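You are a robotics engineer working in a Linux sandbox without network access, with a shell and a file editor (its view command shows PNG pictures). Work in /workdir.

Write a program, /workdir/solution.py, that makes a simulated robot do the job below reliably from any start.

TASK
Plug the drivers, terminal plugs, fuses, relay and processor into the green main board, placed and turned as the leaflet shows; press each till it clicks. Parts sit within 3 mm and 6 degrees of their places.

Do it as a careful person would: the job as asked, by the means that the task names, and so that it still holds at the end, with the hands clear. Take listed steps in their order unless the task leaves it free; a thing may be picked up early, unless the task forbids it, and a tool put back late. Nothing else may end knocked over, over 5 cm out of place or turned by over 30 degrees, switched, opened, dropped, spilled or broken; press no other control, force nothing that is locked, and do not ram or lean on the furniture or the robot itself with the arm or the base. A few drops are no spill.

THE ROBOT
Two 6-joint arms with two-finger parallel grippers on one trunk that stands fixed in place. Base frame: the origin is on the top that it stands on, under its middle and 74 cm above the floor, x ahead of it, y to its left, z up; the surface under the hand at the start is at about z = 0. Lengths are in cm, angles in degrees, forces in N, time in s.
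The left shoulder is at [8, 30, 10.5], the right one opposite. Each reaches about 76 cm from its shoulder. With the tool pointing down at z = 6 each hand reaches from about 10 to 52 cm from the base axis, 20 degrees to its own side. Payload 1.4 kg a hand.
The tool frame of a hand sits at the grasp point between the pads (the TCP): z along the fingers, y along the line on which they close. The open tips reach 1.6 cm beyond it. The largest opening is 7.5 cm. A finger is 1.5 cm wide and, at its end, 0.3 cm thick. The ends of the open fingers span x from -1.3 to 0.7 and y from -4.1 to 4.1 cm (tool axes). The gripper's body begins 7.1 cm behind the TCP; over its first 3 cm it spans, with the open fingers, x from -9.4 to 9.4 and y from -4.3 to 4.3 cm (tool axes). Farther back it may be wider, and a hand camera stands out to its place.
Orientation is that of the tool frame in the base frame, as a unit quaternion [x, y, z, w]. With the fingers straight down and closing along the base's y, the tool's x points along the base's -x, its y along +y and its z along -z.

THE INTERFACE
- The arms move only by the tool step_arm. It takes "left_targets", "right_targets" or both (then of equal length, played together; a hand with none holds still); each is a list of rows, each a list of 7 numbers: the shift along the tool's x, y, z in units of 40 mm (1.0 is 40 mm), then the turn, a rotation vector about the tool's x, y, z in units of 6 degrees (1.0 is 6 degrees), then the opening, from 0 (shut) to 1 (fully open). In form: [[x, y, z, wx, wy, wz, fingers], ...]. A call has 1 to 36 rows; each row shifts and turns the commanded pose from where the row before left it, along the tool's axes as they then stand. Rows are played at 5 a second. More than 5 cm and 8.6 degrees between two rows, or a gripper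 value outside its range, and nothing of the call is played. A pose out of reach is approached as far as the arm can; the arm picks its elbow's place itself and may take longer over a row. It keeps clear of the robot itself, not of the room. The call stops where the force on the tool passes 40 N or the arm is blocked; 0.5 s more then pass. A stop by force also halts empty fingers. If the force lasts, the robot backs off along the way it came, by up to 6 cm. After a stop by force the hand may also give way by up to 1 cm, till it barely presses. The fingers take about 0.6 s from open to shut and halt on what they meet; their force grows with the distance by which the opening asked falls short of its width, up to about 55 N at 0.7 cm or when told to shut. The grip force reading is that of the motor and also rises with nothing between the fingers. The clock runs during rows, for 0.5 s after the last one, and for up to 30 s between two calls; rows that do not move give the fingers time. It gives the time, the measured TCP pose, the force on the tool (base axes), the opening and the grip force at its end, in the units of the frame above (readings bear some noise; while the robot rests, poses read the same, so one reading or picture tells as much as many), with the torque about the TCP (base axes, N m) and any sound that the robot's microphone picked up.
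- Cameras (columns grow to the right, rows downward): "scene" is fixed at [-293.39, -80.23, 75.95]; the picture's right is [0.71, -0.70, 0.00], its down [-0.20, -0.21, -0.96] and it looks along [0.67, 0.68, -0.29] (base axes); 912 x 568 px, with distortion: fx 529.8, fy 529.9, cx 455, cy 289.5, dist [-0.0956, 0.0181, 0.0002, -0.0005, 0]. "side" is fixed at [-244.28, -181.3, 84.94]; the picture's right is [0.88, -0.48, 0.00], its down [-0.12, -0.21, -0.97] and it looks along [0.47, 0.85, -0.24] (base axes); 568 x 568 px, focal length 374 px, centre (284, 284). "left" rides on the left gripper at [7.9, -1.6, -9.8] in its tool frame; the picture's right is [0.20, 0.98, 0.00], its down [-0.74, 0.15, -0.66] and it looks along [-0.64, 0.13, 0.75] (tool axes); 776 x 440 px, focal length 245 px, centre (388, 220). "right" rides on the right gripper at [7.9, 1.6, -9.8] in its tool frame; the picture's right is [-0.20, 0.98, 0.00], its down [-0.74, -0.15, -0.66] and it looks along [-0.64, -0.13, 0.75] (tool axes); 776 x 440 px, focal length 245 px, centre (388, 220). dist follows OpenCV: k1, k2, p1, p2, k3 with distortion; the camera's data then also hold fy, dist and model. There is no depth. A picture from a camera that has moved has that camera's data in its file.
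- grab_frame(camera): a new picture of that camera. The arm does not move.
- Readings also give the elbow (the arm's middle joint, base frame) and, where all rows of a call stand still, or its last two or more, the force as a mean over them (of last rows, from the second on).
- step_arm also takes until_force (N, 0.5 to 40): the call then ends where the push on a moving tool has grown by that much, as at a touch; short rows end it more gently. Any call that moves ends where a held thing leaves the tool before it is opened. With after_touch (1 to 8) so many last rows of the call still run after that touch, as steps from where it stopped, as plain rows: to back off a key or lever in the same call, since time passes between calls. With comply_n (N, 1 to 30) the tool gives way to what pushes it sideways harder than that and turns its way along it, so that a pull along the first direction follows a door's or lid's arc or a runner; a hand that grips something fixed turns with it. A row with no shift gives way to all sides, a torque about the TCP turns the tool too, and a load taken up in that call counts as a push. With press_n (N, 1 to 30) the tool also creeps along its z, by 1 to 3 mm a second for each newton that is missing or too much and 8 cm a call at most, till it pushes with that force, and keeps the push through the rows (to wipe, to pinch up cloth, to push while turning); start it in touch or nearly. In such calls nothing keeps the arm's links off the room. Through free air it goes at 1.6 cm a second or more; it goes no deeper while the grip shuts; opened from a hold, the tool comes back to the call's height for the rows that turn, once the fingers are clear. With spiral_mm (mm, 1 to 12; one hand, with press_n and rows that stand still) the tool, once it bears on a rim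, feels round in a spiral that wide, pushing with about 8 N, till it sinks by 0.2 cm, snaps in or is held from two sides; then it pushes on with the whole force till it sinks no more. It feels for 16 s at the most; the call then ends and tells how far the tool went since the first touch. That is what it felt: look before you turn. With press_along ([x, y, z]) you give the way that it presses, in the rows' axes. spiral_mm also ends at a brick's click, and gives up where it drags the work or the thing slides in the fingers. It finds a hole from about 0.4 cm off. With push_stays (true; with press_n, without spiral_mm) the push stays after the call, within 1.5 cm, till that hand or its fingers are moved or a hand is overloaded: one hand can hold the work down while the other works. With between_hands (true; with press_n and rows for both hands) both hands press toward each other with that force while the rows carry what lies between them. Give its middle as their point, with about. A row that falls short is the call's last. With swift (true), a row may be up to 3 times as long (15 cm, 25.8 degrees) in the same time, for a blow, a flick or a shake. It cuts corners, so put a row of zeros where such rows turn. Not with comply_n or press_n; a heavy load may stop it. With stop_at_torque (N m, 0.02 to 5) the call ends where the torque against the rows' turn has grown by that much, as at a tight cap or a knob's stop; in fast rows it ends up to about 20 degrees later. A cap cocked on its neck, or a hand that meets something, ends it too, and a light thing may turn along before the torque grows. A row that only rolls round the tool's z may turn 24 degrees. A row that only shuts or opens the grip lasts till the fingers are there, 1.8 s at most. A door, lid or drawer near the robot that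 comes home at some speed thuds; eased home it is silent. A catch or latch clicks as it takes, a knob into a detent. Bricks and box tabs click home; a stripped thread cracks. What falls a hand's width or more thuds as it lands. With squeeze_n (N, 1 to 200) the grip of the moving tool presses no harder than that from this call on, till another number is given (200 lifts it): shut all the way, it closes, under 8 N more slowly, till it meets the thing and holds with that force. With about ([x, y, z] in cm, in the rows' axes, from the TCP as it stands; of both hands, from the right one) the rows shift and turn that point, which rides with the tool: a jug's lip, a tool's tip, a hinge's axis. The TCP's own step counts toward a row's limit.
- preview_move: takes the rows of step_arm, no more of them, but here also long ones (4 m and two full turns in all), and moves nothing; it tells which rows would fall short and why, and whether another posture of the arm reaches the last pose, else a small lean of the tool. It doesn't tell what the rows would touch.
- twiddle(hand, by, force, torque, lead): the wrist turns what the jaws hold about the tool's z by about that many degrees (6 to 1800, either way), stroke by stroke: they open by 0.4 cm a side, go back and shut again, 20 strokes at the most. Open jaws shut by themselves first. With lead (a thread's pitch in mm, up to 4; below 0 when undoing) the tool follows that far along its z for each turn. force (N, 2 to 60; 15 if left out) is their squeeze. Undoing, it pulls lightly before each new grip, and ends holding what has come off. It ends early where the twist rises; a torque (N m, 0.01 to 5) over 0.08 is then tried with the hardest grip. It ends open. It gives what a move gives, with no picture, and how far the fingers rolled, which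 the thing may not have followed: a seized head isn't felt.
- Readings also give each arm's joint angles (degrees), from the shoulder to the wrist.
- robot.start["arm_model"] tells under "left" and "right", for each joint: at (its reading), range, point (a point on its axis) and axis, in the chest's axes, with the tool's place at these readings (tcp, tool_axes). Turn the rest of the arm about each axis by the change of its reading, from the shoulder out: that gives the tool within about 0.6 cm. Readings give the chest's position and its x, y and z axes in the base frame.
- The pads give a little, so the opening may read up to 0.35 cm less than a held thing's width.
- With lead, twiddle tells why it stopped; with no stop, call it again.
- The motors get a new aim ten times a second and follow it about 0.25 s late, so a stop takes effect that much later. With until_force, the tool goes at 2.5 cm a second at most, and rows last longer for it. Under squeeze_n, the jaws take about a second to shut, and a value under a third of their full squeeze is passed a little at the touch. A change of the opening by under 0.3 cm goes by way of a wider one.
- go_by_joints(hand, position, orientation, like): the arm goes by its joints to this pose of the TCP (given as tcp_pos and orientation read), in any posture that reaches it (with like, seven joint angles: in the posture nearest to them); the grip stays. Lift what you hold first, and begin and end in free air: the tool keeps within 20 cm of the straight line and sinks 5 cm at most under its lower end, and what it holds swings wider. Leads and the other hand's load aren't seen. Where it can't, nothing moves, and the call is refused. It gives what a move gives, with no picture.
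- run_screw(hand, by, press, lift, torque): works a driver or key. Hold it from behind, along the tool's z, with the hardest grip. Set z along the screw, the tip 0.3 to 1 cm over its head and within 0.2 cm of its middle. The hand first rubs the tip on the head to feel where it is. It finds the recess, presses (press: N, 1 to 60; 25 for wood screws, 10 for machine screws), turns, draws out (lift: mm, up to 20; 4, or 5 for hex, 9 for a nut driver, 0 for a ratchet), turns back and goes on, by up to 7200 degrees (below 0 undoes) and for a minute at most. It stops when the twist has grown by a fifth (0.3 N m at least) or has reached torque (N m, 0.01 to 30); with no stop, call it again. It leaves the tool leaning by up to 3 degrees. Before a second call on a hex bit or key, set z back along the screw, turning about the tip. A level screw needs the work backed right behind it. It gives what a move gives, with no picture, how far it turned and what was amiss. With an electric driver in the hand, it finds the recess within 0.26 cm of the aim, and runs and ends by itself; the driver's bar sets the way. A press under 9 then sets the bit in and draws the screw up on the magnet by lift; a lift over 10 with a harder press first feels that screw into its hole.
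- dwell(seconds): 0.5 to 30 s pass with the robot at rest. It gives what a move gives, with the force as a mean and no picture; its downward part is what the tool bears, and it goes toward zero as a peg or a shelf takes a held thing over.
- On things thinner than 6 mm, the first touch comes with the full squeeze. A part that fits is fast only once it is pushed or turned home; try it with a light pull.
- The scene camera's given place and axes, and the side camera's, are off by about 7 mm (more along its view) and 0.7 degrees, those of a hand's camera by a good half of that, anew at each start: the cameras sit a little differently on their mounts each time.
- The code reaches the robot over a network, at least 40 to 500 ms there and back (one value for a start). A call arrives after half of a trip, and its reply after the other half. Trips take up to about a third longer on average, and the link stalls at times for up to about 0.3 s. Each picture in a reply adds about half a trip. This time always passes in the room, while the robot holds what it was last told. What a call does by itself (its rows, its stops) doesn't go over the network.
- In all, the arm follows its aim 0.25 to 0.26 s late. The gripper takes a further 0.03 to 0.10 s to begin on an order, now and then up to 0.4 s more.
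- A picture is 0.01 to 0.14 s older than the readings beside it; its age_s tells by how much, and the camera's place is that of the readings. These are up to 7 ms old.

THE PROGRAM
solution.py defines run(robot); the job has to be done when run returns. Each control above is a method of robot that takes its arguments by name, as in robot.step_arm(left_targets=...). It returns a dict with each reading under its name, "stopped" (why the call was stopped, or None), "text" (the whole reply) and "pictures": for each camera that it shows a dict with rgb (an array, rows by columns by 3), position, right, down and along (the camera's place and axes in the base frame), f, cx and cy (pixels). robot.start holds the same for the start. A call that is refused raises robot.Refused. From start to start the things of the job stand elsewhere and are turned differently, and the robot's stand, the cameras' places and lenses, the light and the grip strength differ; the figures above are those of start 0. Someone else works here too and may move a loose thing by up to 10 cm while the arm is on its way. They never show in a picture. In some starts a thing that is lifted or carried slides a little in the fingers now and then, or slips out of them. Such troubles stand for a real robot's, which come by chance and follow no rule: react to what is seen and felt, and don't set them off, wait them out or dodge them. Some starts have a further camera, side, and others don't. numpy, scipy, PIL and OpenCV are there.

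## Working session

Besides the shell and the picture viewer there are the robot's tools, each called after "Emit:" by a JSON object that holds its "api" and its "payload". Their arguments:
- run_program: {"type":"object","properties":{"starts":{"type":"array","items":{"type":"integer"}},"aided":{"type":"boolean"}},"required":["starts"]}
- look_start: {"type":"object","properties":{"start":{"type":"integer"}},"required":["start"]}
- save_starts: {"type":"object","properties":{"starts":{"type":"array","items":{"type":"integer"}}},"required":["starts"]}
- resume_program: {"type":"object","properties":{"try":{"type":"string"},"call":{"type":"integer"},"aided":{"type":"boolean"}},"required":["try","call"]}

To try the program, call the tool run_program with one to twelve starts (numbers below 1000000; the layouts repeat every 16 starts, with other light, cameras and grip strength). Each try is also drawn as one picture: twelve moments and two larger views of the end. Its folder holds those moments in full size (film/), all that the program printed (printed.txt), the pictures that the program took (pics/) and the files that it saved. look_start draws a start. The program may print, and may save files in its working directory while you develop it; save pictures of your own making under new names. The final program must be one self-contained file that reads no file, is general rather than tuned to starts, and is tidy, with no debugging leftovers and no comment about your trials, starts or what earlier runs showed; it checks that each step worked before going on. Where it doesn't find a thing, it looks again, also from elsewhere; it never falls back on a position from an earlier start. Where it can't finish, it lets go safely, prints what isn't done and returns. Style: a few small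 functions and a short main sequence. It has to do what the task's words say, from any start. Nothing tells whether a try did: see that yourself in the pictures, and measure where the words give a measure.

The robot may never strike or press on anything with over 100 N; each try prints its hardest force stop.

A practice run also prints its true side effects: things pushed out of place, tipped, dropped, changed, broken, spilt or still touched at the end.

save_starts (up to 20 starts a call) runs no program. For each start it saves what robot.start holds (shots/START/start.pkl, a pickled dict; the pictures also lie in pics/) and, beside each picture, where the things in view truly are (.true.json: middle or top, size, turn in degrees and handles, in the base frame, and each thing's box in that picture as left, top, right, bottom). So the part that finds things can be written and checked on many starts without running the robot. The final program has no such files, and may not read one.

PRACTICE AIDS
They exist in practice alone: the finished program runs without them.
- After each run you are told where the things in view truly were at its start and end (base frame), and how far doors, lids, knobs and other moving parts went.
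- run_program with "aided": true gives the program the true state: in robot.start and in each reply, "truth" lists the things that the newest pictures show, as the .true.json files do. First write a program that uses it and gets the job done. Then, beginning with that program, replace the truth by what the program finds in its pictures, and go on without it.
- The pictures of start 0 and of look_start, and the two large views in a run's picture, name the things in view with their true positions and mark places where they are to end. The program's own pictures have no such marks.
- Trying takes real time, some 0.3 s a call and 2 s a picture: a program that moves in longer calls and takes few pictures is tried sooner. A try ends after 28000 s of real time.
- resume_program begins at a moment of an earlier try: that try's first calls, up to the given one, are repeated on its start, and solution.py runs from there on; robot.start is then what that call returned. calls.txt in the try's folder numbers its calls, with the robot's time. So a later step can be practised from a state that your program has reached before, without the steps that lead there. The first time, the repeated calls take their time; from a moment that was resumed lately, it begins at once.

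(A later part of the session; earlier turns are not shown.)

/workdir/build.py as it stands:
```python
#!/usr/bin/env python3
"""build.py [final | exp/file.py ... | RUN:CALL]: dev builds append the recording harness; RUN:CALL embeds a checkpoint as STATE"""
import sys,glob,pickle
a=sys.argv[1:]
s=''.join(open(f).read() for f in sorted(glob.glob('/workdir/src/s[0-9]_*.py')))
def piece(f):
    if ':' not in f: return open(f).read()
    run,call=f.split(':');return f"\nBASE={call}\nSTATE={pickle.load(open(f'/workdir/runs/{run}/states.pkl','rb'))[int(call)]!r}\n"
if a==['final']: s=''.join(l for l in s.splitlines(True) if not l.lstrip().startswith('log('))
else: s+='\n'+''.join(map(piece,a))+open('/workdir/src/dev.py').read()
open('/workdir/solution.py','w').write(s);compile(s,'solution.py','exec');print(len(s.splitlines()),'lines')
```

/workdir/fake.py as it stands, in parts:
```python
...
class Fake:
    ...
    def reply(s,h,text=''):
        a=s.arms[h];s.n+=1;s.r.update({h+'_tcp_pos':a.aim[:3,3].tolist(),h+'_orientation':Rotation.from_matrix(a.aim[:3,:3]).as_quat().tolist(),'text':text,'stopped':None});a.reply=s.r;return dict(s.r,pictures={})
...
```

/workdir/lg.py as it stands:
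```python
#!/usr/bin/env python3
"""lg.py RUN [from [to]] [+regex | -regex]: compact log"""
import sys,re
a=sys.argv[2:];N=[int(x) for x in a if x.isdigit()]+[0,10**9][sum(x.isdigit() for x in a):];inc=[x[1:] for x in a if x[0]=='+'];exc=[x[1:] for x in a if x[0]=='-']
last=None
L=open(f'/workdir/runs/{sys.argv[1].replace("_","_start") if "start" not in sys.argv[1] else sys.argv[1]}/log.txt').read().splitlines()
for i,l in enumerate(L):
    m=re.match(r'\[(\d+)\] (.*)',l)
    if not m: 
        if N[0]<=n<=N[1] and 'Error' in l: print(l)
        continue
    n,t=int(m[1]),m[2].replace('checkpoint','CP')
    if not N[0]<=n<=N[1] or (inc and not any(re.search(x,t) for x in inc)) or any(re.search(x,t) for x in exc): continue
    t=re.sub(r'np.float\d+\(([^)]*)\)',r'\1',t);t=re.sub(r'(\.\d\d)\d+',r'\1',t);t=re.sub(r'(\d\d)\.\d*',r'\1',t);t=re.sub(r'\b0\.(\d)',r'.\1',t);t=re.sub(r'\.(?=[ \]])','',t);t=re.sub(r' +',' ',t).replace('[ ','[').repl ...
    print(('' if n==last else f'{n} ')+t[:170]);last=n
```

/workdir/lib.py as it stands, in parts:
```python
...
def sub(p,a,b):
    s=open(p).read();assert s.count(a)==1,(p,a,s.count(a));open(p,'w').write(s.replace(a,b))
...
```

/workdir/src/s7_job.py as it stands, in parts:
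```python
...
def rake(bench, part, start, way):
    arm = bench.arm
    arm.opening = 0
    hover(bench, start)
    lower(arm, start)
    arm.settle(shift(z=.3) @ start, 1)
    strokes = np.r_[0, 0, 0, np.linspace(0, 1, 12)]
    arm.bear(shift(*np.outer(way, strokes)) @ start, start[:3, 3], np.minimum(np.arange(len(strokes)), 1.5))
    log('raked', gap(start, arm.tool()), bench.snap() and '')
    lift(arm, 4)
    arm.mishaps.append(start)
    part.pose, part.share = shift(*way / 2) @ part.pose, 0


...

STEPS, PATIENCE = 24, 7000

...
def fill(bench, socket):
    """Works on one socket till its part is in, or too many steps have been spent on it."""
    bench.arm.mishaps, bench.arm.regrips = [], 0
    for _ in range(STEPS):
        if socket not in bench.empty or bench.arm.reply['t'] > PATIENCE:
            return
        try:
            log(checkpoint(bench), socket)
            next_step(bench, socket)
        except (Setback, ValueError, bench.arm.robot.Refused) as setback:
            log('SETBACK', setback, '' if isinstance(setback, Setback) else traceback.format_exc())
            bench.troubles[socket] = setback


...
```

```bash
cd /workdir && cat src/s4*
```

```text
# ---------------------------------------------------------------- pictures

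FOCAL, CENTRE, FRAME = 244.6, np.array([387.5, 219.5]), (0, 0, 776, 440)


def camera_pose(picture):
    pose = shift(*picture['position'])
    pose[:3, :3] = Rotation.from_matrix(np.transpose([picture[axis] for axis in ('right', 'down', 'along')])).as_matrix()
    return pose


def project(points):
    return points[..., :2] / np.maximum(points[..., 2:], .3) * FOCAL + CENTRE


def sample(image, pixels):
    """The image's values at these places, and zero outside it."""
    u, v = np.moveaxis(np.rint(pixels).astype(int), -1, 0)
    inside = (u >= 0) & (v >= 0) & (u < image.shape[1]) & (v < image.shape[0])
    return (image[v * inside, u * inside].T * inside.T).T


def blur(image, sigma):
    return cv2.GaussianBlur(image, (0, 0), sigma)


def grow(image, radius):
    return cv2.dilate(image, cv2.getStructuringElement(cv2.MORPH_ELLIPSE, (2 * radius + 1, 2 * radius + 1)))


def open_view(mount, width, margin):
    """One where the hand's camera looks past the hand, else zero."""
    hidden = np.zeros(FRAME[:1:-1], np.uint8)
    pieces = [finger[i:i + 2].reshape(-1, 3) for finger in finger_points(width) for i in range(len(FINGER) - 1)]
    for piece in (*pieces, list(product((-9.6, 1.1), (-4.7, 4.7), (-7, -12)))):
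        cv2.fillConvexPoly(hidden, cv2.convexHull(np.int32(project(carry(inverse(mount), piece)).round())), 1)
    return 1 - grow(hidden, margin)


@cache
def palette(white):
    """For each paint and each colour code, how well the colour suits the paint, from zero to one."""
    colours = np.float32(np.stack(combinations(*[np.arange(1.5, 256, 4)] * 3), -1) / white)
    hue, saturation, brightness = cv2.cvtColor(colours[None], cv2.COLOR_RGB2HSV)[0].T

    def within(values, low, high, soft):
        return np.clip(1 + np.minimum(values - low, high - values) / soft, 0, 1)

    return np.array([within((hue + 35) % 360 - 35, h0, h1, 9) * within(saturation, s0, s1, .13)
                     * within(brightness, v0, v1, .05 + .25 * brightness) for h0, h1, s0, s1, v0, v1 in PAINTS.values()])


class Shot:
    """A picture of a hand's camera."""

    def __init__(self, arm, picture, white=None):
        self.arm, self.rgb, self.width = arm, picture['rgb'], arm.width()
        self.joints = arm.solve(camera_pose(picture) @ inverse(arm.given_mount))
        self.place()
        self.white = white or table_grey([self])

    def place(self):
        """Works out the camera's pose by the arm's present calibration."""
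        self.camera = self.arm.tool(self.joints) @ self.arm.mount()
        self.open = open_view(self.arm.mount(), self.width, 14 if self.arm.errors is USUAL_ERRORS else 4)
        limbs = [Thing(*limb) for limb in zip(('shoulder', 'upper arm'), self.arm.links(self.joints))]
        self.open[render(limbs, self.camera)[1] >= 0] = 0

    def facing(self, point):
        """The picture as if the camera had been turned toward the point."""
        turn, lens = upended(unit(carry(inverse(self.camera), [point])[0])), np.c_[np.eye(3, 2) * FOCAL, [*CENTRE, 1]]
        shot = copy(self)
        shot.camera = self.camera @ inverse(turn)
        shot.rgb, shot.open = (cv2.warpPerspective(image, lens @ turn[:3, :3] @ inverse(lens), FRAME[2:]) for image in (self.rgb, self.open))
        return shot

    def pixels(self, points):
        return project(carry(inverse(self.camera), points))

    def codes(self, window=FRAME):
        return np.int32(crop(self.rgb, window) >> 2) @ np.int32([4096, 64, 1])

    def likeness(self, paint):
        return palette(self.white)[PAINT[paint]][self.codes()]

    def window(self, thing, margin):
        pixels = self.pixels(thing.corners).reshape(-1, 2)
        size = np.array(FRAME[2:])
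        return (*np.int32(np.clip(pixels.min(0) - margin, 0, size - 8)), *np.int32(np.clip(pixels.max(0) + margin, 8, size)))


def table_grey(shots):
    """The commonest pale colour straight below the camera."""
    spread = np.stack(combinations(np.arange(-20, 20), np.arange(-20, 20), [0]), -1)
    colours = np.float32(np.vstack([sample(shot.rgb * shot.open[..., None], shot.pixels(spread + shot.camera[:3, 3] * [1, 1, 0]))
                                    for shot in shots]))
    pale = colours[(np.ptp(colours, axis=1) < .3 * colours.mean(1)) & (colours.mean(1) > 60)]
    return tuple(np.median(pale, 0)) if len(pale) > 20 else (150., 150., 150.)


def sharpness(camera, view, points):
    """How well a camera shows each of these points on the table; zero where it does not."""
    local = carry(inverse(camera), points)
    return sample(view, project(local)) * (40 * camera[..., 2, 3, None] / (local ** 2).sum(-1)) ** 2


def sharpest(shots, points, count):
    """The shots that show these points best."""
    ranked = sorted(((np.sqrt(sharpness(shot.camera, shot.open, points)).mean(), shot) for shot in shots), key=lambda pair: -pair[0])
    return [shot for value, shot in ranked[:count] if value > .3 * ranked[0][0]]


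def crop(image, window):
    return image[window[1]:window[3], window[0]:window[2]]


# ---------------------------------------------------------------- comparing pictures with the boxes

def render(things, camera, window=FRAME, fine=1):
    """For each pixel, or each of fine x fine parts of it: the depth, and the face (3 x paint + axis, or -1)."""
    u, v = (np.float32((np.arange(window[i] * fine, window[i + 2] * fine) + .5) / fine - .5 - CENTRE[i]) / FOCAL
            for i in (0, 1))
    depth, face = np.full((len(v), len(u)), np.inf, np.float32), np.full((len(v), len(u)), -1, np.int16)
    for thing in things:
        pose = inverse(camera) @ thing.pose
        axes, eye = np.float32(pose[:3, :3, None, None]), inverse(pose)[:3, 3]
        slope = 1 / (axes[0] * u + (axes[1] * v[:, None] + axes[2]) + 1e-12)
        pixels = np.maximum((project(carry(pose, corners(thing.boxes))) - window[:2] + .5) * fine, 0).astype(int)
        for block, (u0, v0), (u1, v1) in zip(thing.boxes, pixels.min(1), pixels.max(1) + 1):
            area = np.s_[..., v0:v1, u0:u1]
            low, high = (np.float32(side - eye)[:, None, None] * slope[area] for side in (block[:3], block[3:6]))
            entry = np.minimum(low, high)
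            near = entry.max(0)
            hit = (near <= np.maximum(low, high).min(0)) & (near < depth[area]) & (near > 0)
            np.copyto(depth[area], near, where=hit)
            np.copyto(face[area], np.where(entry[2] == near, np.int16(2), entry[1] == near) + np.int16(3 * block[6]), where=hit)
    return depth, face


def smooth(image, weight, sigma):
    return blur(image * weight[..., None], sigma) / (blur(weight, sigma)[..., None] + 1e-6)


def imitate(seen, usable, face, fine):
    """Paints the faces in the colours that they have in the picture, before what surrounds them there."""
    def shrink(image):
        return cv2.resize(image, usable.shape[::-1], interpolation=cv2.INTER_AREA)

    cover = shrink(np.float32(face >= 0))
    ground = (1 - cover)[..., None] * smooth(seen, (1 - grow(np.ceil(cover), 2)) * usable, 2.5)
    faces = face[fine // 2::fine, fine // 2::fine]
    inside = (faces >= 0) & (usable > 0)
    colours = np.zeros((3 * len(PAINTS) + 1, 3), np.float32)
    counts = np.bincount(faces[inside], minlength=len(colours))[:, None]
    for _ in range(3):
        rest = (seen - blur(shrink(colours[face]) + ground, .75))[inside]
        colours += np.stack([np.bincount(faces[inside], channel, len(colours)) for channel in rest.T], 1) / (counts + 1)
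    return blur(shrink(colours[face]) + ground, .75)


def accounted(shot, faces, window=FRAME, slack=4):
    """For each pixel, how well these faces and the table account for its colour."""
    paints, codes = np.where(faces < 0, PAINT['table'], faces // 3), shot.codes(window)
    return np.max([palette(shot.white)[paint][codes] * grow(np.uint8(paints == paint), slack) for paint in np.unique(paints)], 0, initial=slack / 16)


def compare(shot, thing, others, sigma, fine):
    """The normal equations for the nudge that makes the thing's edges meet those in the picture, the share of
    the pattern there that the thing explains, and the area of colour that it alone accounts for."""
    window = shot.window(thing, 8)
    seen = crop(shot.rgb, window) / np.float32(shot.white)
    depth, face = render([thing], shot.camera, window, fine)
    depth, paints = -grow(-depth[fine // 2::fine, fine // 2::fine], 3), face[fine // 2::fine, fine // 2::fine] // 3
    behind, backdrop = render(others, shot.camera, window)
    hidden = -grow(-behind, 2) < depth - .7
    usable = np.float32(crop(shot.open, window) * ~(hidden & (depth < 1e3)))
    weight = usable * (depth < 1e3) * (depth > 6)
    drawn, seen = (smooth(image, weight, sigma) - smooth(image, weight, 3 * sigma + 2)
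                   for image in (imitate(seen, usable, face, fine), seen))
    contrast = grow((drawn ** 2).sum(2), 2)
    edges = (weight > 0) & (contrast > .001)
    if edges.sum() < 30:
        return np.zeros((6, 7)), 0., 0.
    ray = np.c_[(np.argwhere(edges)[:, ::-1] + window[:2] - CENTRE) / FOCAL, np.ones(edges.sum())]
    across, down = (cv2.Sobel(drawn, -1, *order, scale=FOCAL / 8)[edges] for order in ((1, 0), (0, 1)))
    slope = np.stack([across, down, -across * ray[:, :1] - down * ray[:, 1:2]], 2) / depth[edges][:, None, None]
    slope = -slope @ shot.camera[:3, :3].T
    lever = carry(shot.camera, ray * depth[edges][:, None]) - thing.pose[:3, 3]
    rest = (seen - drawn)[edges]
    rows = np.concatenate([slope, np.radians(np.cross(lever[:, None], slope)), rest[..., None]], 2)
    misfit = (rest ** 2).sum(1)
    rows = (rows / np.sqrt(1 + misfit / (3 * np.median(misfit) + contrast[edges] / 4))[:, None, None]).reshape(-1, 7)
    gain = (accounted(shot, 3 * paints, window, 1) - accounted(shot, backdrop, window)) * usable
    area = gain[paints >= 0] @ depth[paints >= 0] ** 3 / FOCAL ** 2 / distance(shot.camera, thing.pose)
    return rows[:, :6].T @ rows, 1 - misfit.sum() / (seen[edges] ** 2).sum(), area


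def fit(shots, thing, blurs, others=(), fine=2, stiffness=(.01, .01, .01, 1e-4, 1e-4, 1e-4)):
    """Moves a thing till it matches the pictures, each of which may show it slightly shifted."""
    start, slips = thing.pose, np.zeros((len(shots), 6)) + thing.slips
    tie = np.eye(6) * (15 if len(shots) > 1 else 1e7)
    for sigma in blurs:
        equations, shares, areas = map(np.array, zip(*(
            compare(shot, replace(thing, pose=nudge(thing.pose, slip)), others, sigma, fine) for shot, slip in zip(shots, slips))))
        equations[..., 6:] += equations[..., :6] @ slips[..., None]
        give = np.linalg.solve(equations[..., :6] + tie, equations)
        total = (tie @ give).sum(0)
        step = np.linalg.solve(total[:, :6] + np.diag(stiffness), total[:, 6] + stiffness * gap(thing.pose, start))
        slips = give @ np.r_[-step, 1]
        thing = Thing(thing.kind, nudge(thing.pose, step), shares.mean(), areas.mean() / thing.size.prod() ** (2 / 3), slips, thing.boxes)
    return thing


# ---------------------------------------------------------------- finding the large things

CHART = np.stack(np.meshgrid(np.arange(-20, 100, .5), np.arange(-100, 100, .5), [0.], indexing='ij'), -1)[:, :, 0]


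def locate(shots, marks, step=4, shun=None):
    """The level pose at which the marks (paint, point, weight) best lie on their paints, and how well they do."""
    charts = {}
    for paint in {paint for paint, _, _ in marks}:
        images = [(shot.likeness(paint) - .4) * shot.open for shot in shots]
        for z in {point[2] for name, point, _ in marks if name == paint}:
            pixels = [shot.pixels(CHART + [0, 0, z]) for shot in shots]
            charts[paint, z] = blur(sum(map(sample, images, pixels)) / np.float32(
                .5 + sum(sample(shot.open, at) for shot, at in zip(shots, pixels))), 1)
    best = (-np.inf, None)
    for yaw in range(0, 360, step):
        score = sum(weight * np.roll(charts[paint, point[2]], np.int32(np.rint(-2 * carry(spin('z', yaw), [point])[0, :2])), (0, 1))
                    for paint, point, weight in marks) / sum(abs(weight) for _, _, weight in marks)
        if shun is not None:
            score[np.linalg.norm(CHART - shun[:3, 3], axis=-1) < 15] = -1
        if score.max() > best[0]:
            best = score.max(), shift(*CHART.reshape(-1, 3)[score.argmax()]) @ spin('z', yaw)
    return best[::-1]


BOARD_MARKS = [*((kind.split()[0], (x + dx, y + dy, 1.8), 2) for kind, x, y in SOCKETS if 'driver' in kind
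                 for dx, dy in product((-1, 1), (-1.3, 1.3))),
               *((kind.split()[0], (x, y + dy, 1.8), 2) for kind, x, y in SOCKETS if 'fuse' in kind for dy in (-.6, .6)),
               *(('pcb', (x, y, 1.8), 1) for x in np.linspace(-13.2, 13.2, 7) for y in (-6.7, .4, 4.3, 6.7)),
               *(('pcb', (x, y, 1.8), -1) for x, y in [*product((-11, -4, 4, 11), (-8.5, 8.5)), *product((-15, 15), (-5, 0, 5))])]
BOARD_POINTS = np.array([point for _, point, _ in BOARD_MARKS])
TRAY_MARKS = [*(('teal', (x, y, 1), 1) for x in (-6.7, 0, 6.7) for y in (-11.7, -5.5, 0, 5.5, 11.7)),
              *(('teal', (x, y, 1), -1) for x, y in [*product((-8.3, 8.3), (-11, -4, 4, 11)), *product((-6, 0, 6), (-13.3, 13.3))])]
# Dark pictures, pale pictures and bare paper on the leaflet, by the way up its leaning sheet.
LEAFLET_PRINT = {25.3: 'o  ....   .....  ....  o', 21.3: 'o  ##### . ooo . oooo  o', 17.5: 'o  ..... ...     ....  o',
                 13.0: 'o  ooooo . ooooooooooo o', 9.0: 'o    ..........        o', 5.0: 'o ooooo . #####  ##### o'}
LEAFLET_MARKS = [(paint, (2 * column - 23, .454 * up - 9.5, .891 * up), weight)
                 for up, row in LEAFLET_PRINT.items() for column, sign in enumerate(row)
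                 for paint, weight in {'#': [('slate', 4)], 'o': [('paper', -1), ('slate', -.5)],
                                       '.': [('paper', 1), ('slate', -1)], ' ': []}[sign]]


# ---------------------------------------------------------------- finding the parts

def hints(shots, things, kind):
    """A chart of where the colour of this kind shows in a small patch that nothing known accounts for."""
    paint = dict(plug='green', relay='black', processor='purple').get(kind, kind.split()[0])
    points, sums = CHART + [0, 0, 1.4], np.zeros(CHART.shape)
    for shot in shots:
        usual = accounted(shot, render(things, shot.camera)[1])
        layers = np.dstack([np.maximum(shot.likeness(paint) - usual, 0), 1 - usual, np.ones_like(usual)])
        sums += sample(blur(layers, 2), shot.pixels(points)) * np.sqrt(sharpness(shot.camera, shot.open, points))[..., None]
    own, strange = np.moveaxis(sums[..., :2] / (sums[..., 2:] + .3), 2, 0)
    return (blur(own, 2.5) - blur(own, 7)) * (1 - blur(strange, 8)) * (4 if kind == 'processor' else 1)


@cache
def rests(kind, rock=6.5):
    """The directions of a part that point up when it rests on a level surface and may be rocked by that angle."""
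    hull = ConvexHull(corners(MODELS[kind][np.ptp(corners(MODELS[kind]), axis=1).prod(1) > .1]).reshape(-1, 3))
    ups = unit(np.unique(-hull.equations[:, :3].round(3) + 0, axis=0))
    rocked = spin('z', np.arange(0, 360, 45)[:, None, None]) @ upended(ups)
    heights = -carry(spin('x', np.array([[0], [2 * rock]])) @ rocked, hull.points - body_middle(kind))[..., 2].min(-1)
    return ups[(heights[:, 1] > heights[:, 0]).all(0)]


def sketches(kind, poses, rays):
    """The face (or -1) that each ray meets, for a part in each of many poses before the camera."""
    back = np.float32(inverse(poses))
    eye, slope = back[:, :3, 3].T[..., None], 1 / (np.moveaxis(back[:, :3, :3], 1, 0) @ np.float32(rays.T) + 1e-9)
    depth, faces = np.full(slope.shape[1:], np.inf, np.float32), np.full(slope.shape[1:], -1, np.int8)
    for block in np.float32(MODELS[kind]):
        low, high = (block[:3, None, None] - eye) * slope, (block[3:6, None, None] - eye) * slope
        entry = np.minimum(low, high)
        near = entry.max(0)
        hit = (near <= np.maximum(low, high).min(0)) & (near < depth)
        np.copyto(depth, near, where=hit)
        np.copyto(faces, np.where(entry[2] == near, np.int8(2), entry[1] == near) + np.int8(3 * block[6]), where=hit)
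    return faces


def resemblance(shot, things, kind, point, turns, places):
    """How well a part's colours and edges suit a picture that faces the point, for each turn and place."""
    cell = np.linalg.norm(Thing(kind, None).size) / 26 / np.linalg.norm(point - shot.camera[:3, 3])
    rays = np.stack(np.meshgrid(*[np.arange(-29, 30) * cell] * 2, [1], indexing='ij'), -1)[:, :, 0]
    faces = sketches(kind, inverse(shot.camera) @ shift(*point) @ turns, rays[15:-15, 15:-15].reshape(-1, 3)).reshape(-1, 29, 29)
    colours, codes, usual, visible = (sample(image, project(rays)) for image in (
        np.log(blur(shot.rgb, .8) + 25.), shot.codes(), accounted(shot, render(things, shot.camera)[1]), shot.open))
    layers = [(faces // 3 == paint, palette(shot.white)[paint][codes] - usual) for paint in np.unique(np.int8(MODELS[kind][:, 6]))]
    for step in ((0, 1), (1, 0), (1, 1), (1, -1)):
        contrast = np.minimum(np.abs(colours - np.roll(colours, step, (0, 1))).max(2) / .25, 1)
        layers.append((faces != np.roll(faces, step, (1, 2)), .4 * (contrast - .4)))
    exact = sum(np.float32(sketch.reshape(-1, 841)) @ sliding_window_view(np.float32(image * visible), (29, 29)).reshape(-1, 841).T
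                for sketch, image in layers).reshape(-1, 31, 31)
    u, v = np.int32(np.clip((shot.pixels(places) - CENTRE) / FOCAL / cell + 15.5, 0, 30)).T
    return (exact + 2 * maximum_filter(exact, (1, 3, 3)) + 2 * maximum_filter(exact, (1, 5, 5)))[:, u, v]


def guesses(shots, things, kind, point, count):
    """The few poses near a point, among all turns, in which a part best resembles the pictures."""
    steps = np.arange(60)
    ups = np.vstack([rests(kind), (spin('z', 137.5 * steps) @ spin('y', np.degrees(np.arccos(1 - (steps + .5) / 30))))[:, :3, 2]])
    turns = (spin('z', np.arange(0, 360, 15)[:, None]) @ upended(ups) @ shift(*-Thing(kind, np.eye(4)).middle)).reshape(-1, 4, 4)
    places = point + np.stack(combinations(*[np.arange(-1.8, 1.9, .2)] * 2, np.arange(-1.2, 1.5, .2)), -1)
    score = sum(resemblance(shot, things, kind, point, turns, places) for shot in shots)
    best, where = score.max(1), score.argmax(1)
    for _ in range(count):
        turn = best.argmax()
        yield Thing(kind, shift(*places[where[turn]]) @ turns[turn])
        best[np.min([angle_between(turns, turns[turn] @ spin('z', half)) for half in (0, 180)], 0) < 25] = -np.inf


def likenesses(kind):
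    """The turns of a part about its upright that little but its marks tell apart."""
    return spin('z', np.arange(0, 360, dict(plug=180, processor=180, relay=90).get(kind, 360)))


def tongue_edges(shots, part):
    """How crisply the outline of a part's tongue shows."""
    steps, length = 0, 20
    for shot, slip in zip(shots, part.slips):
        window, shown = shot.window(part, 10), replace(part, pose=nudge(part.pose, slip))
        body, whole = (np.float32(render([replace(shown, boxes=part.boxes[:n])], shot.camera, window)[1] >= 0) for n in (1, 2))
        image = np.log(crop(shot.rgb, window) + np.float32(20))
        outward = np.gradient(blur(whole, 1)) * ((1 - grow(body, 4)) * crop(shot.open, window))
        steps += np.abs((np.gradient(blur(image, .8) - blur(image, 2.5), axis=(0, 1)) * outward[..., None]).sum(0)).max(2).sum()
        length += np.linalg.norm(outward, axis=0).sum()
    return steps / length


def recognise(shots, things, kind, point):
    """The part of this kind that best matches the pictures near a point."""
    shots = [shot.facing(point) for shot in shots]
    parts = sorted((fit(shots, guess, (4, 3, 2, 2, 1.5, 1), things) for guess in guesses(shots, things, kind, point, 7)), key=merit)
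    for count, blurs in ((3, (2, 1.5, 1, 1, .7)), (1, (.7, .7))):
        parts = sorted((fit(shots, replace(part, pose=part.pose @ turn), blurs, things)
                        for part in parts[-count:] for turn in likenesses(kind)), key=merit)
    if 'fuse' not in kind:
        return parts[-1]
    flipped = replace(parts[-1], pose=parts[-1].pose @ shift(*2 * body_middle(kind)) @ spin('x', 180))
    return max(parts[-1], fit(shots, flipped, (1, .7, .7), things), key=lambda part: (
        merit(part) + 20 * tongue_edges(shots, part) - (part.pose[2, 2] < -.5) - 2 * (part.pose[2, 3] < -.4)))
```

```bash
cd /workdir && export OMP_NUM_THREADS=1 && sed -i "s/    log('raked', gap(start, arm.tool()), bench.snap() and '')/    log('raked', gap(start, arm.tool()))/" src/s7_job.py && ./build.py && timeout 560 python3 fake.py 018_0 2>&1 | tail -8; ./lg.py 000_0 0 9999 +SETBACK\|Trace\|Error | head -20
```

```text
1750 lines
225 SETBACK the part is no longer where it was 
321 SETBACK no plug is in sight 
355 SETBACK no plug is in sight 
389 SETBACK no plug is in sight 
423 SETBACK no plug is in sight 
457 SETBACK no plug is in sight 
491 SETBACK no plug is in sight 
525 SETBACK no plug is in sight 
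```

```bash
cd /workdir && ./lg.py 000_0 205 330 -hold -sight -press -upset | cut -c1-200 | head -60; cat fake.py
```

```text
212 rest 19 up [0 0 1] [32 43] [-51 34 100 72 60 47]
221 laid plug at [32 43 1.15] r 29 up [0 0 1] yaw -165 sh .00 cv .00
CP 221 t=247 ('plug', 6.60, 5.8)
grip 47 1.78 [1 -135 0 0 .3 0 1.1] tilt 45 [24 59 48 50 129 55]
grip 1.28 .8 [1 21 0 0 .3 0 1.1] tilt 21 [-6 12 121 51 111 -80]
225 SETBACK the part is no longer where it was 
CP 225 t=250 ('plug', 6.60, 5.8)
231 stock red driver .32 [44 46 1.4] True red driver at [44 45 1.08] r 42 up [0 0 1] yaw -7 sh .98 cv .74
grip 47 1.78 [1 -135 0 0 .3 0 1.1] tilt 45 [24 59 48 50 129 55]
235 stock plug .24 [61 15 1.4] True plug at [61 14 .67] r 57 up [0 -1 -0] yaw -50 sh .99 cv .91
stock yellow fuse .23 [56 12 1.4] True yellow fuse at [56 11 .37] r 54 up [0 -1 -0] yaw -13 sh .99 cv 1.10
grip 47 1.78 [1 -135 0 0 .3 0 1.1] tilt 45 [24 59 47 50 129 55]
237 last look [0 -.01 0 .12 -.08 .33] plug at [61 14 .67] r 57 up [0 -1 0] yaw -50 sh .98 cv .69
239 at grip [0 0 0 0 .01 0]
242 CP 242 t=269 ('plug', 6.60, 5.8)
seat [300] True [-5 93 68 161 64 151]
rest 44 up [0 -1 0] [30 44] [-46 9 125 47 46 -91]
248 laid plug at [31 43 .67] r 29 up [0 -1 0] yaw -135 sh .00 cv .00
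CP 248 t=276 ('plug', 6.60, 5.8)
grip 48 7.47 [5 129 0 0 -.15 0 1.1] tilt 51 [-16 -21 160 -6 112 19]
252 stock plug .25 [31 43 1.4] True plug at [31 43 .74] r 29 up [0 -1 -0] yaw -135 sh .99 cv .93
grip 48 7.48 [5 129 0 0 -.15 0 1.1] tilt 51 [-16 -21 160 -6 112 19]
254 last look [-.02 .01 .06 .07 .11 .14] plug at [31 43 .73] r 29 up [0 -1 -0] yaw -135 sh .99 cv .61
256 at grip [0 0 0 0 .01 0]
259 CP 259 t=285 ('plug', 6.60, 5.8)
seat [300] True [-21 59 102 109 16 -89]
rest 15 up [1 0 0] [31 41] [-55 -5 151 19 54 115]
265 laid plug at [31 42 1.08] r 29 up [1 0 0] yaw -105 sh .00 cv .00
CP 265 t=292 ('plug', 6.60, 5.8)
grip 12 4.57 [2 -54 0 0 0 0 1.1] tilt 36 [-42 45 82 85 72 28]
269 stock plug .23 [32 43 1.4] True plug at [31 42 1.12] r 29 up [1 0 -0] yaw 87 sh .99 cv .73
grip 12 4.58 [2 -54 0 0 0 0 1.1] tilt 36 [-42 45 82 85 72 28]
271 last look [-.01 .01 0 0 -.02 -.29] plug at [31 42 1.09] r 29 up [1 0 0] yaw -175 sh .99 cv .48
273 at grip [0 0 0 0 0 -0]
276 CP 276 t=305 ('plug', 6.60, 5.8)
seat [7.92] True [-3 -27 156 10 52 -35]
281 SAYS heard: snap
287 check [(.96, .2), (.22, .12)] [.01 0 0 .22 -.19 -.05] plug at [31 22 3.19] r 27 up [0 0 1] yaw 133 sh .00 cv .00
CP 287 t=318 ('plug', 11, 5.8)
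309 leaflet .07 [54 26 0 0 0 130]
stock red driver .3 [77 39 1.4] True red driver at [76 39 1.13] r 71 up [.02 .01 1] yaw 152 sh .95 cv .75
stock red driver .3 [44 45 1.4] True red driver at [44 45 1.17] r 41 up [.02 .02 1] yaw -7 sh .97 cv .75
stock red driver .28 [55 30 1.4] True red driver at [56 30 .55] r 50 up [.39 -.54 .74] yaw 95 sh .70 cv .53
stock blue driver .32 [74 32 1.4] True blue driver at [74 32 1.1] r 68 up [.01 .02 1] yaw 142 sh .95 cv .76
stock blue driver .29 [47 34 1.4] True blue driver at [46 34 .9] r 41 up [.02 -.08 1] yaw 32 sh .97 cv .73
stock blue driver .27 [72 41 1.4] True blue driver at [71 41 1.45] r 67 up [.69 .06 .72] yaw 162 sh .90 cv .59
stock yellow fuse .26 [56 13 1.4] True yellow fuse at [56 13 1.02] r 53 up [.02 -.99 .11] yaw 166 sh .84 cv 1.14
stock orange fuse .3 [67 35 1.4] True orange fuse at [67 35 1.69] r 61 up [-.08 -.98 -.19] yaw 123 sh .89 cv 1.41
stock relay .27 [16 10 1.4] True relay at [16 10 2.45] r 23 up [.01 -.01 1] yaw 152 sh .96 cv .66
stock processor .3 [15 15 1.4] True processor at [12 14 .82] r 17 up [0 .01 1] yaw -156 sh .97 cv .25
313 stock yellow fuse .24 [56 12 1.4] True yellow fuse at [56 11 .35] r 54 up [0 1 0] yaw 167 sh .98 cv 1.24
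321 CP 321 t=370 ('plug', 11, 5.8)
"""fake.py RUN_N [events]: smoke test of solution.py in a kinematic world drawn by its own renderer. events: drop=call board=call"""
import lib
from lib import *
d=state(sys.argv[1].replace('_','_start'),min(pickle.load(open(f"runs/{sys.argv[1].replace('_','_start')}/states.pkl",'rb'))));EV=dict((a.split('=')[0],int(a.split('=')[1])) for a in sys.argv[2:])
COL=dict(red=(200,40,40),orange=(240,120,30),yellow=(230,200,40),green=(50,170,60),blue=(40,80,200),purple=(80,50,120),black=(25,25,25),slate=(50,50,55),plate=(90,90,90),metal=(190,190,190),white=(230,230,230),gold=(150,120,40),wood=(110,90,50),pcb=(30,80,50),teal=(80,115,130),table=(150,150,150),paper=(220,220,220))
LUT=np.array([np.array(COL[p])*s for p in PAINTS for s in(.6,.8,1)]+[(150,150,150)])
class Fake:
    class Refused(Exception): pass
    def __init__(s):
        s.start=pickle.load(open(f"shots/{int(sys.argv[1].split('_')[1])%16}/start.pkl",'rb'));s.r={k:v for k,v in s.start.items() if k!='pictures'};s.arms={h:Arm(s,h) for h in('left','right')};s.n=0;s.held=None;s.snapped=False
        s.board=Thing(*d['board'][:2]);s.big=[Thing(*t[:2]) for t in d['lists']['trays']];s.parts=[grounded(Thing(*t[:2]),Relief(s.big)) for t in d['lists']['loose']]
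    def reply(s,h,text=''):
        a=s.arms[h];s.n+=1;s.r.update({h+'_tcp_pos':a.aim[:3,3].tolist(),h+'_orientation':Rotation.from_matrix(a.aim[:3,:3]).as_quat().tolist(),'text':text,'stopped':None});a.reply=s.r;return dict(s.r,pictures={})
    def go_by_joints(s,hand,position,orientation,like=None): return s.reply(hand)
    def step_arm(s,**k):
        h=list(k)[0].split('_')[0];a=s.arms[h];text='';assert len(k[h+'_targets'])<=36
        for row in k[h+'_targets']:
            assert np.linalg.norm(row[:3])<1.25 and np.linalg.norm(row[3:6])<1.43 and 0<=row[6]<=1,row
            w=row[6]*7.5
            if w>0: s.held=None
            elif not s.held and s.r[h+'_grip_width']>0:
                p=min(s.parts,key=lambda p:np.linalg.norm(p.middle-a.tool()[:3,3]));q=Thing(p.kind,inverse(a.tool())@p.pose)
                if np.linalg.norm(q.middle-[0,0,1.3])<1.8: s.held=p,squared(q);s.snapped=False
            a.aim=a.aim@from_vector(np.array(row[:6])*[4,4,4,6,6,6]);s.r['t']+=.2;s.r[h+'_grip_width']=np.ptp(s.held[1].corners[0,:,1]) if s.held else w
            if s.held:
                p=s.held[0];p.pose=a.tool(a.solve(a.aim))@s.held[1].pose
                for _,x,y in SOCKETS:
                    if distance(p.pose,s.board.pose@shift(x,y,SEAT))<.9 and s.snapped is False: text='heard: snap';s.snapped=shift(x,y,SEAT)@spin('z',90*round(heading((inverse(s.board.pose)@p.pose)[:3,0])/90))
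                if s.snapped is not False: p.pose=s.board.pose@s.snapped;p.seat=s.snapped
        r=s.reply(h,text)
        if s.held and s.snapped is not False:
            aim=a.aim;a.aim=a.links(a.posture(s.held[0].pose@inverse(s.held[1].pose)))[5];r=s.reply(h,text);a.aim=aim
        elif s.held and s.n>EV.get('drop',1e9): del EV['drop'];p=s.held[0];p.pose=shift(*p.middle[:2]+[1,2])@layings(p.kind)[0][1];s.held=None;r[h+'_grip_width']=s.r[h+'_grip_width']=0;r['stopped']='it fell'
        if s.n>EV.get('board',1e9):
            del EV['board'];s.board.pose=shift(3,-4)@s.board.pose@spin('z',8)
            for p in s.parts: p.pose=s.board.pose@p.seat if hasattr(p,'seat') else p.pose
        return r
    def grab_frame(s,camera):
        a=s.arms[camera];c=a.reading()@a.given_mount;rgb=np.uint8(blur(np.float32(LUT[render([s.board,*s.big,*s.parts],a.tool()@a.mount())[1]]),.8))
        return dict(text='',pictures={camera:dict(rgb=rgb,position=c[:3,3],right=c[:3,0],down=c[:3,1],along=c[:3,2])})
G={};exec(compile(open('solution.py').read(),'/workdir/solution.py','exec'),G);F=Fake();os.makedirs('runs/000_start0',exist_ok=True);os.chdir('runs/000_start0')
if 'only' in EV: G['assemble']=lambda b:[G['fill'](b,SOCKETS[i]) for i in (0,12,15)]
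G['run'](F)
```

```bash
cd /workdir && export OMP_NUM_THREADS=1 && python3 - <<'EOF'
from lib import *
sub('src/s7_job.py',"STEPS, PATIENCE = 24, 7000","STEPS, TIME_PER_SOCKET, TIME_IN_ALL = 24, 700, 8000")
sub('src/s7_job.py',"""or too many steps have been spent on it.\"\"\"
    bench.arm.mishaps, bench.arm.regrips = [], 0
""","""or too much has been spent on it.\"\"\"
    bench.arm.mishaps, bench.arm.regrips = [], 0
    deadline = min(bench.arm.reply['t'] + TIME_PER_SOCKET, TIME_IN_ALL)
""")
sub('src/s7_job.py',"> PATIENCE","> deadline")
EOF
./build.py; cp -r src src_v3
```

```text
1751 lines
```

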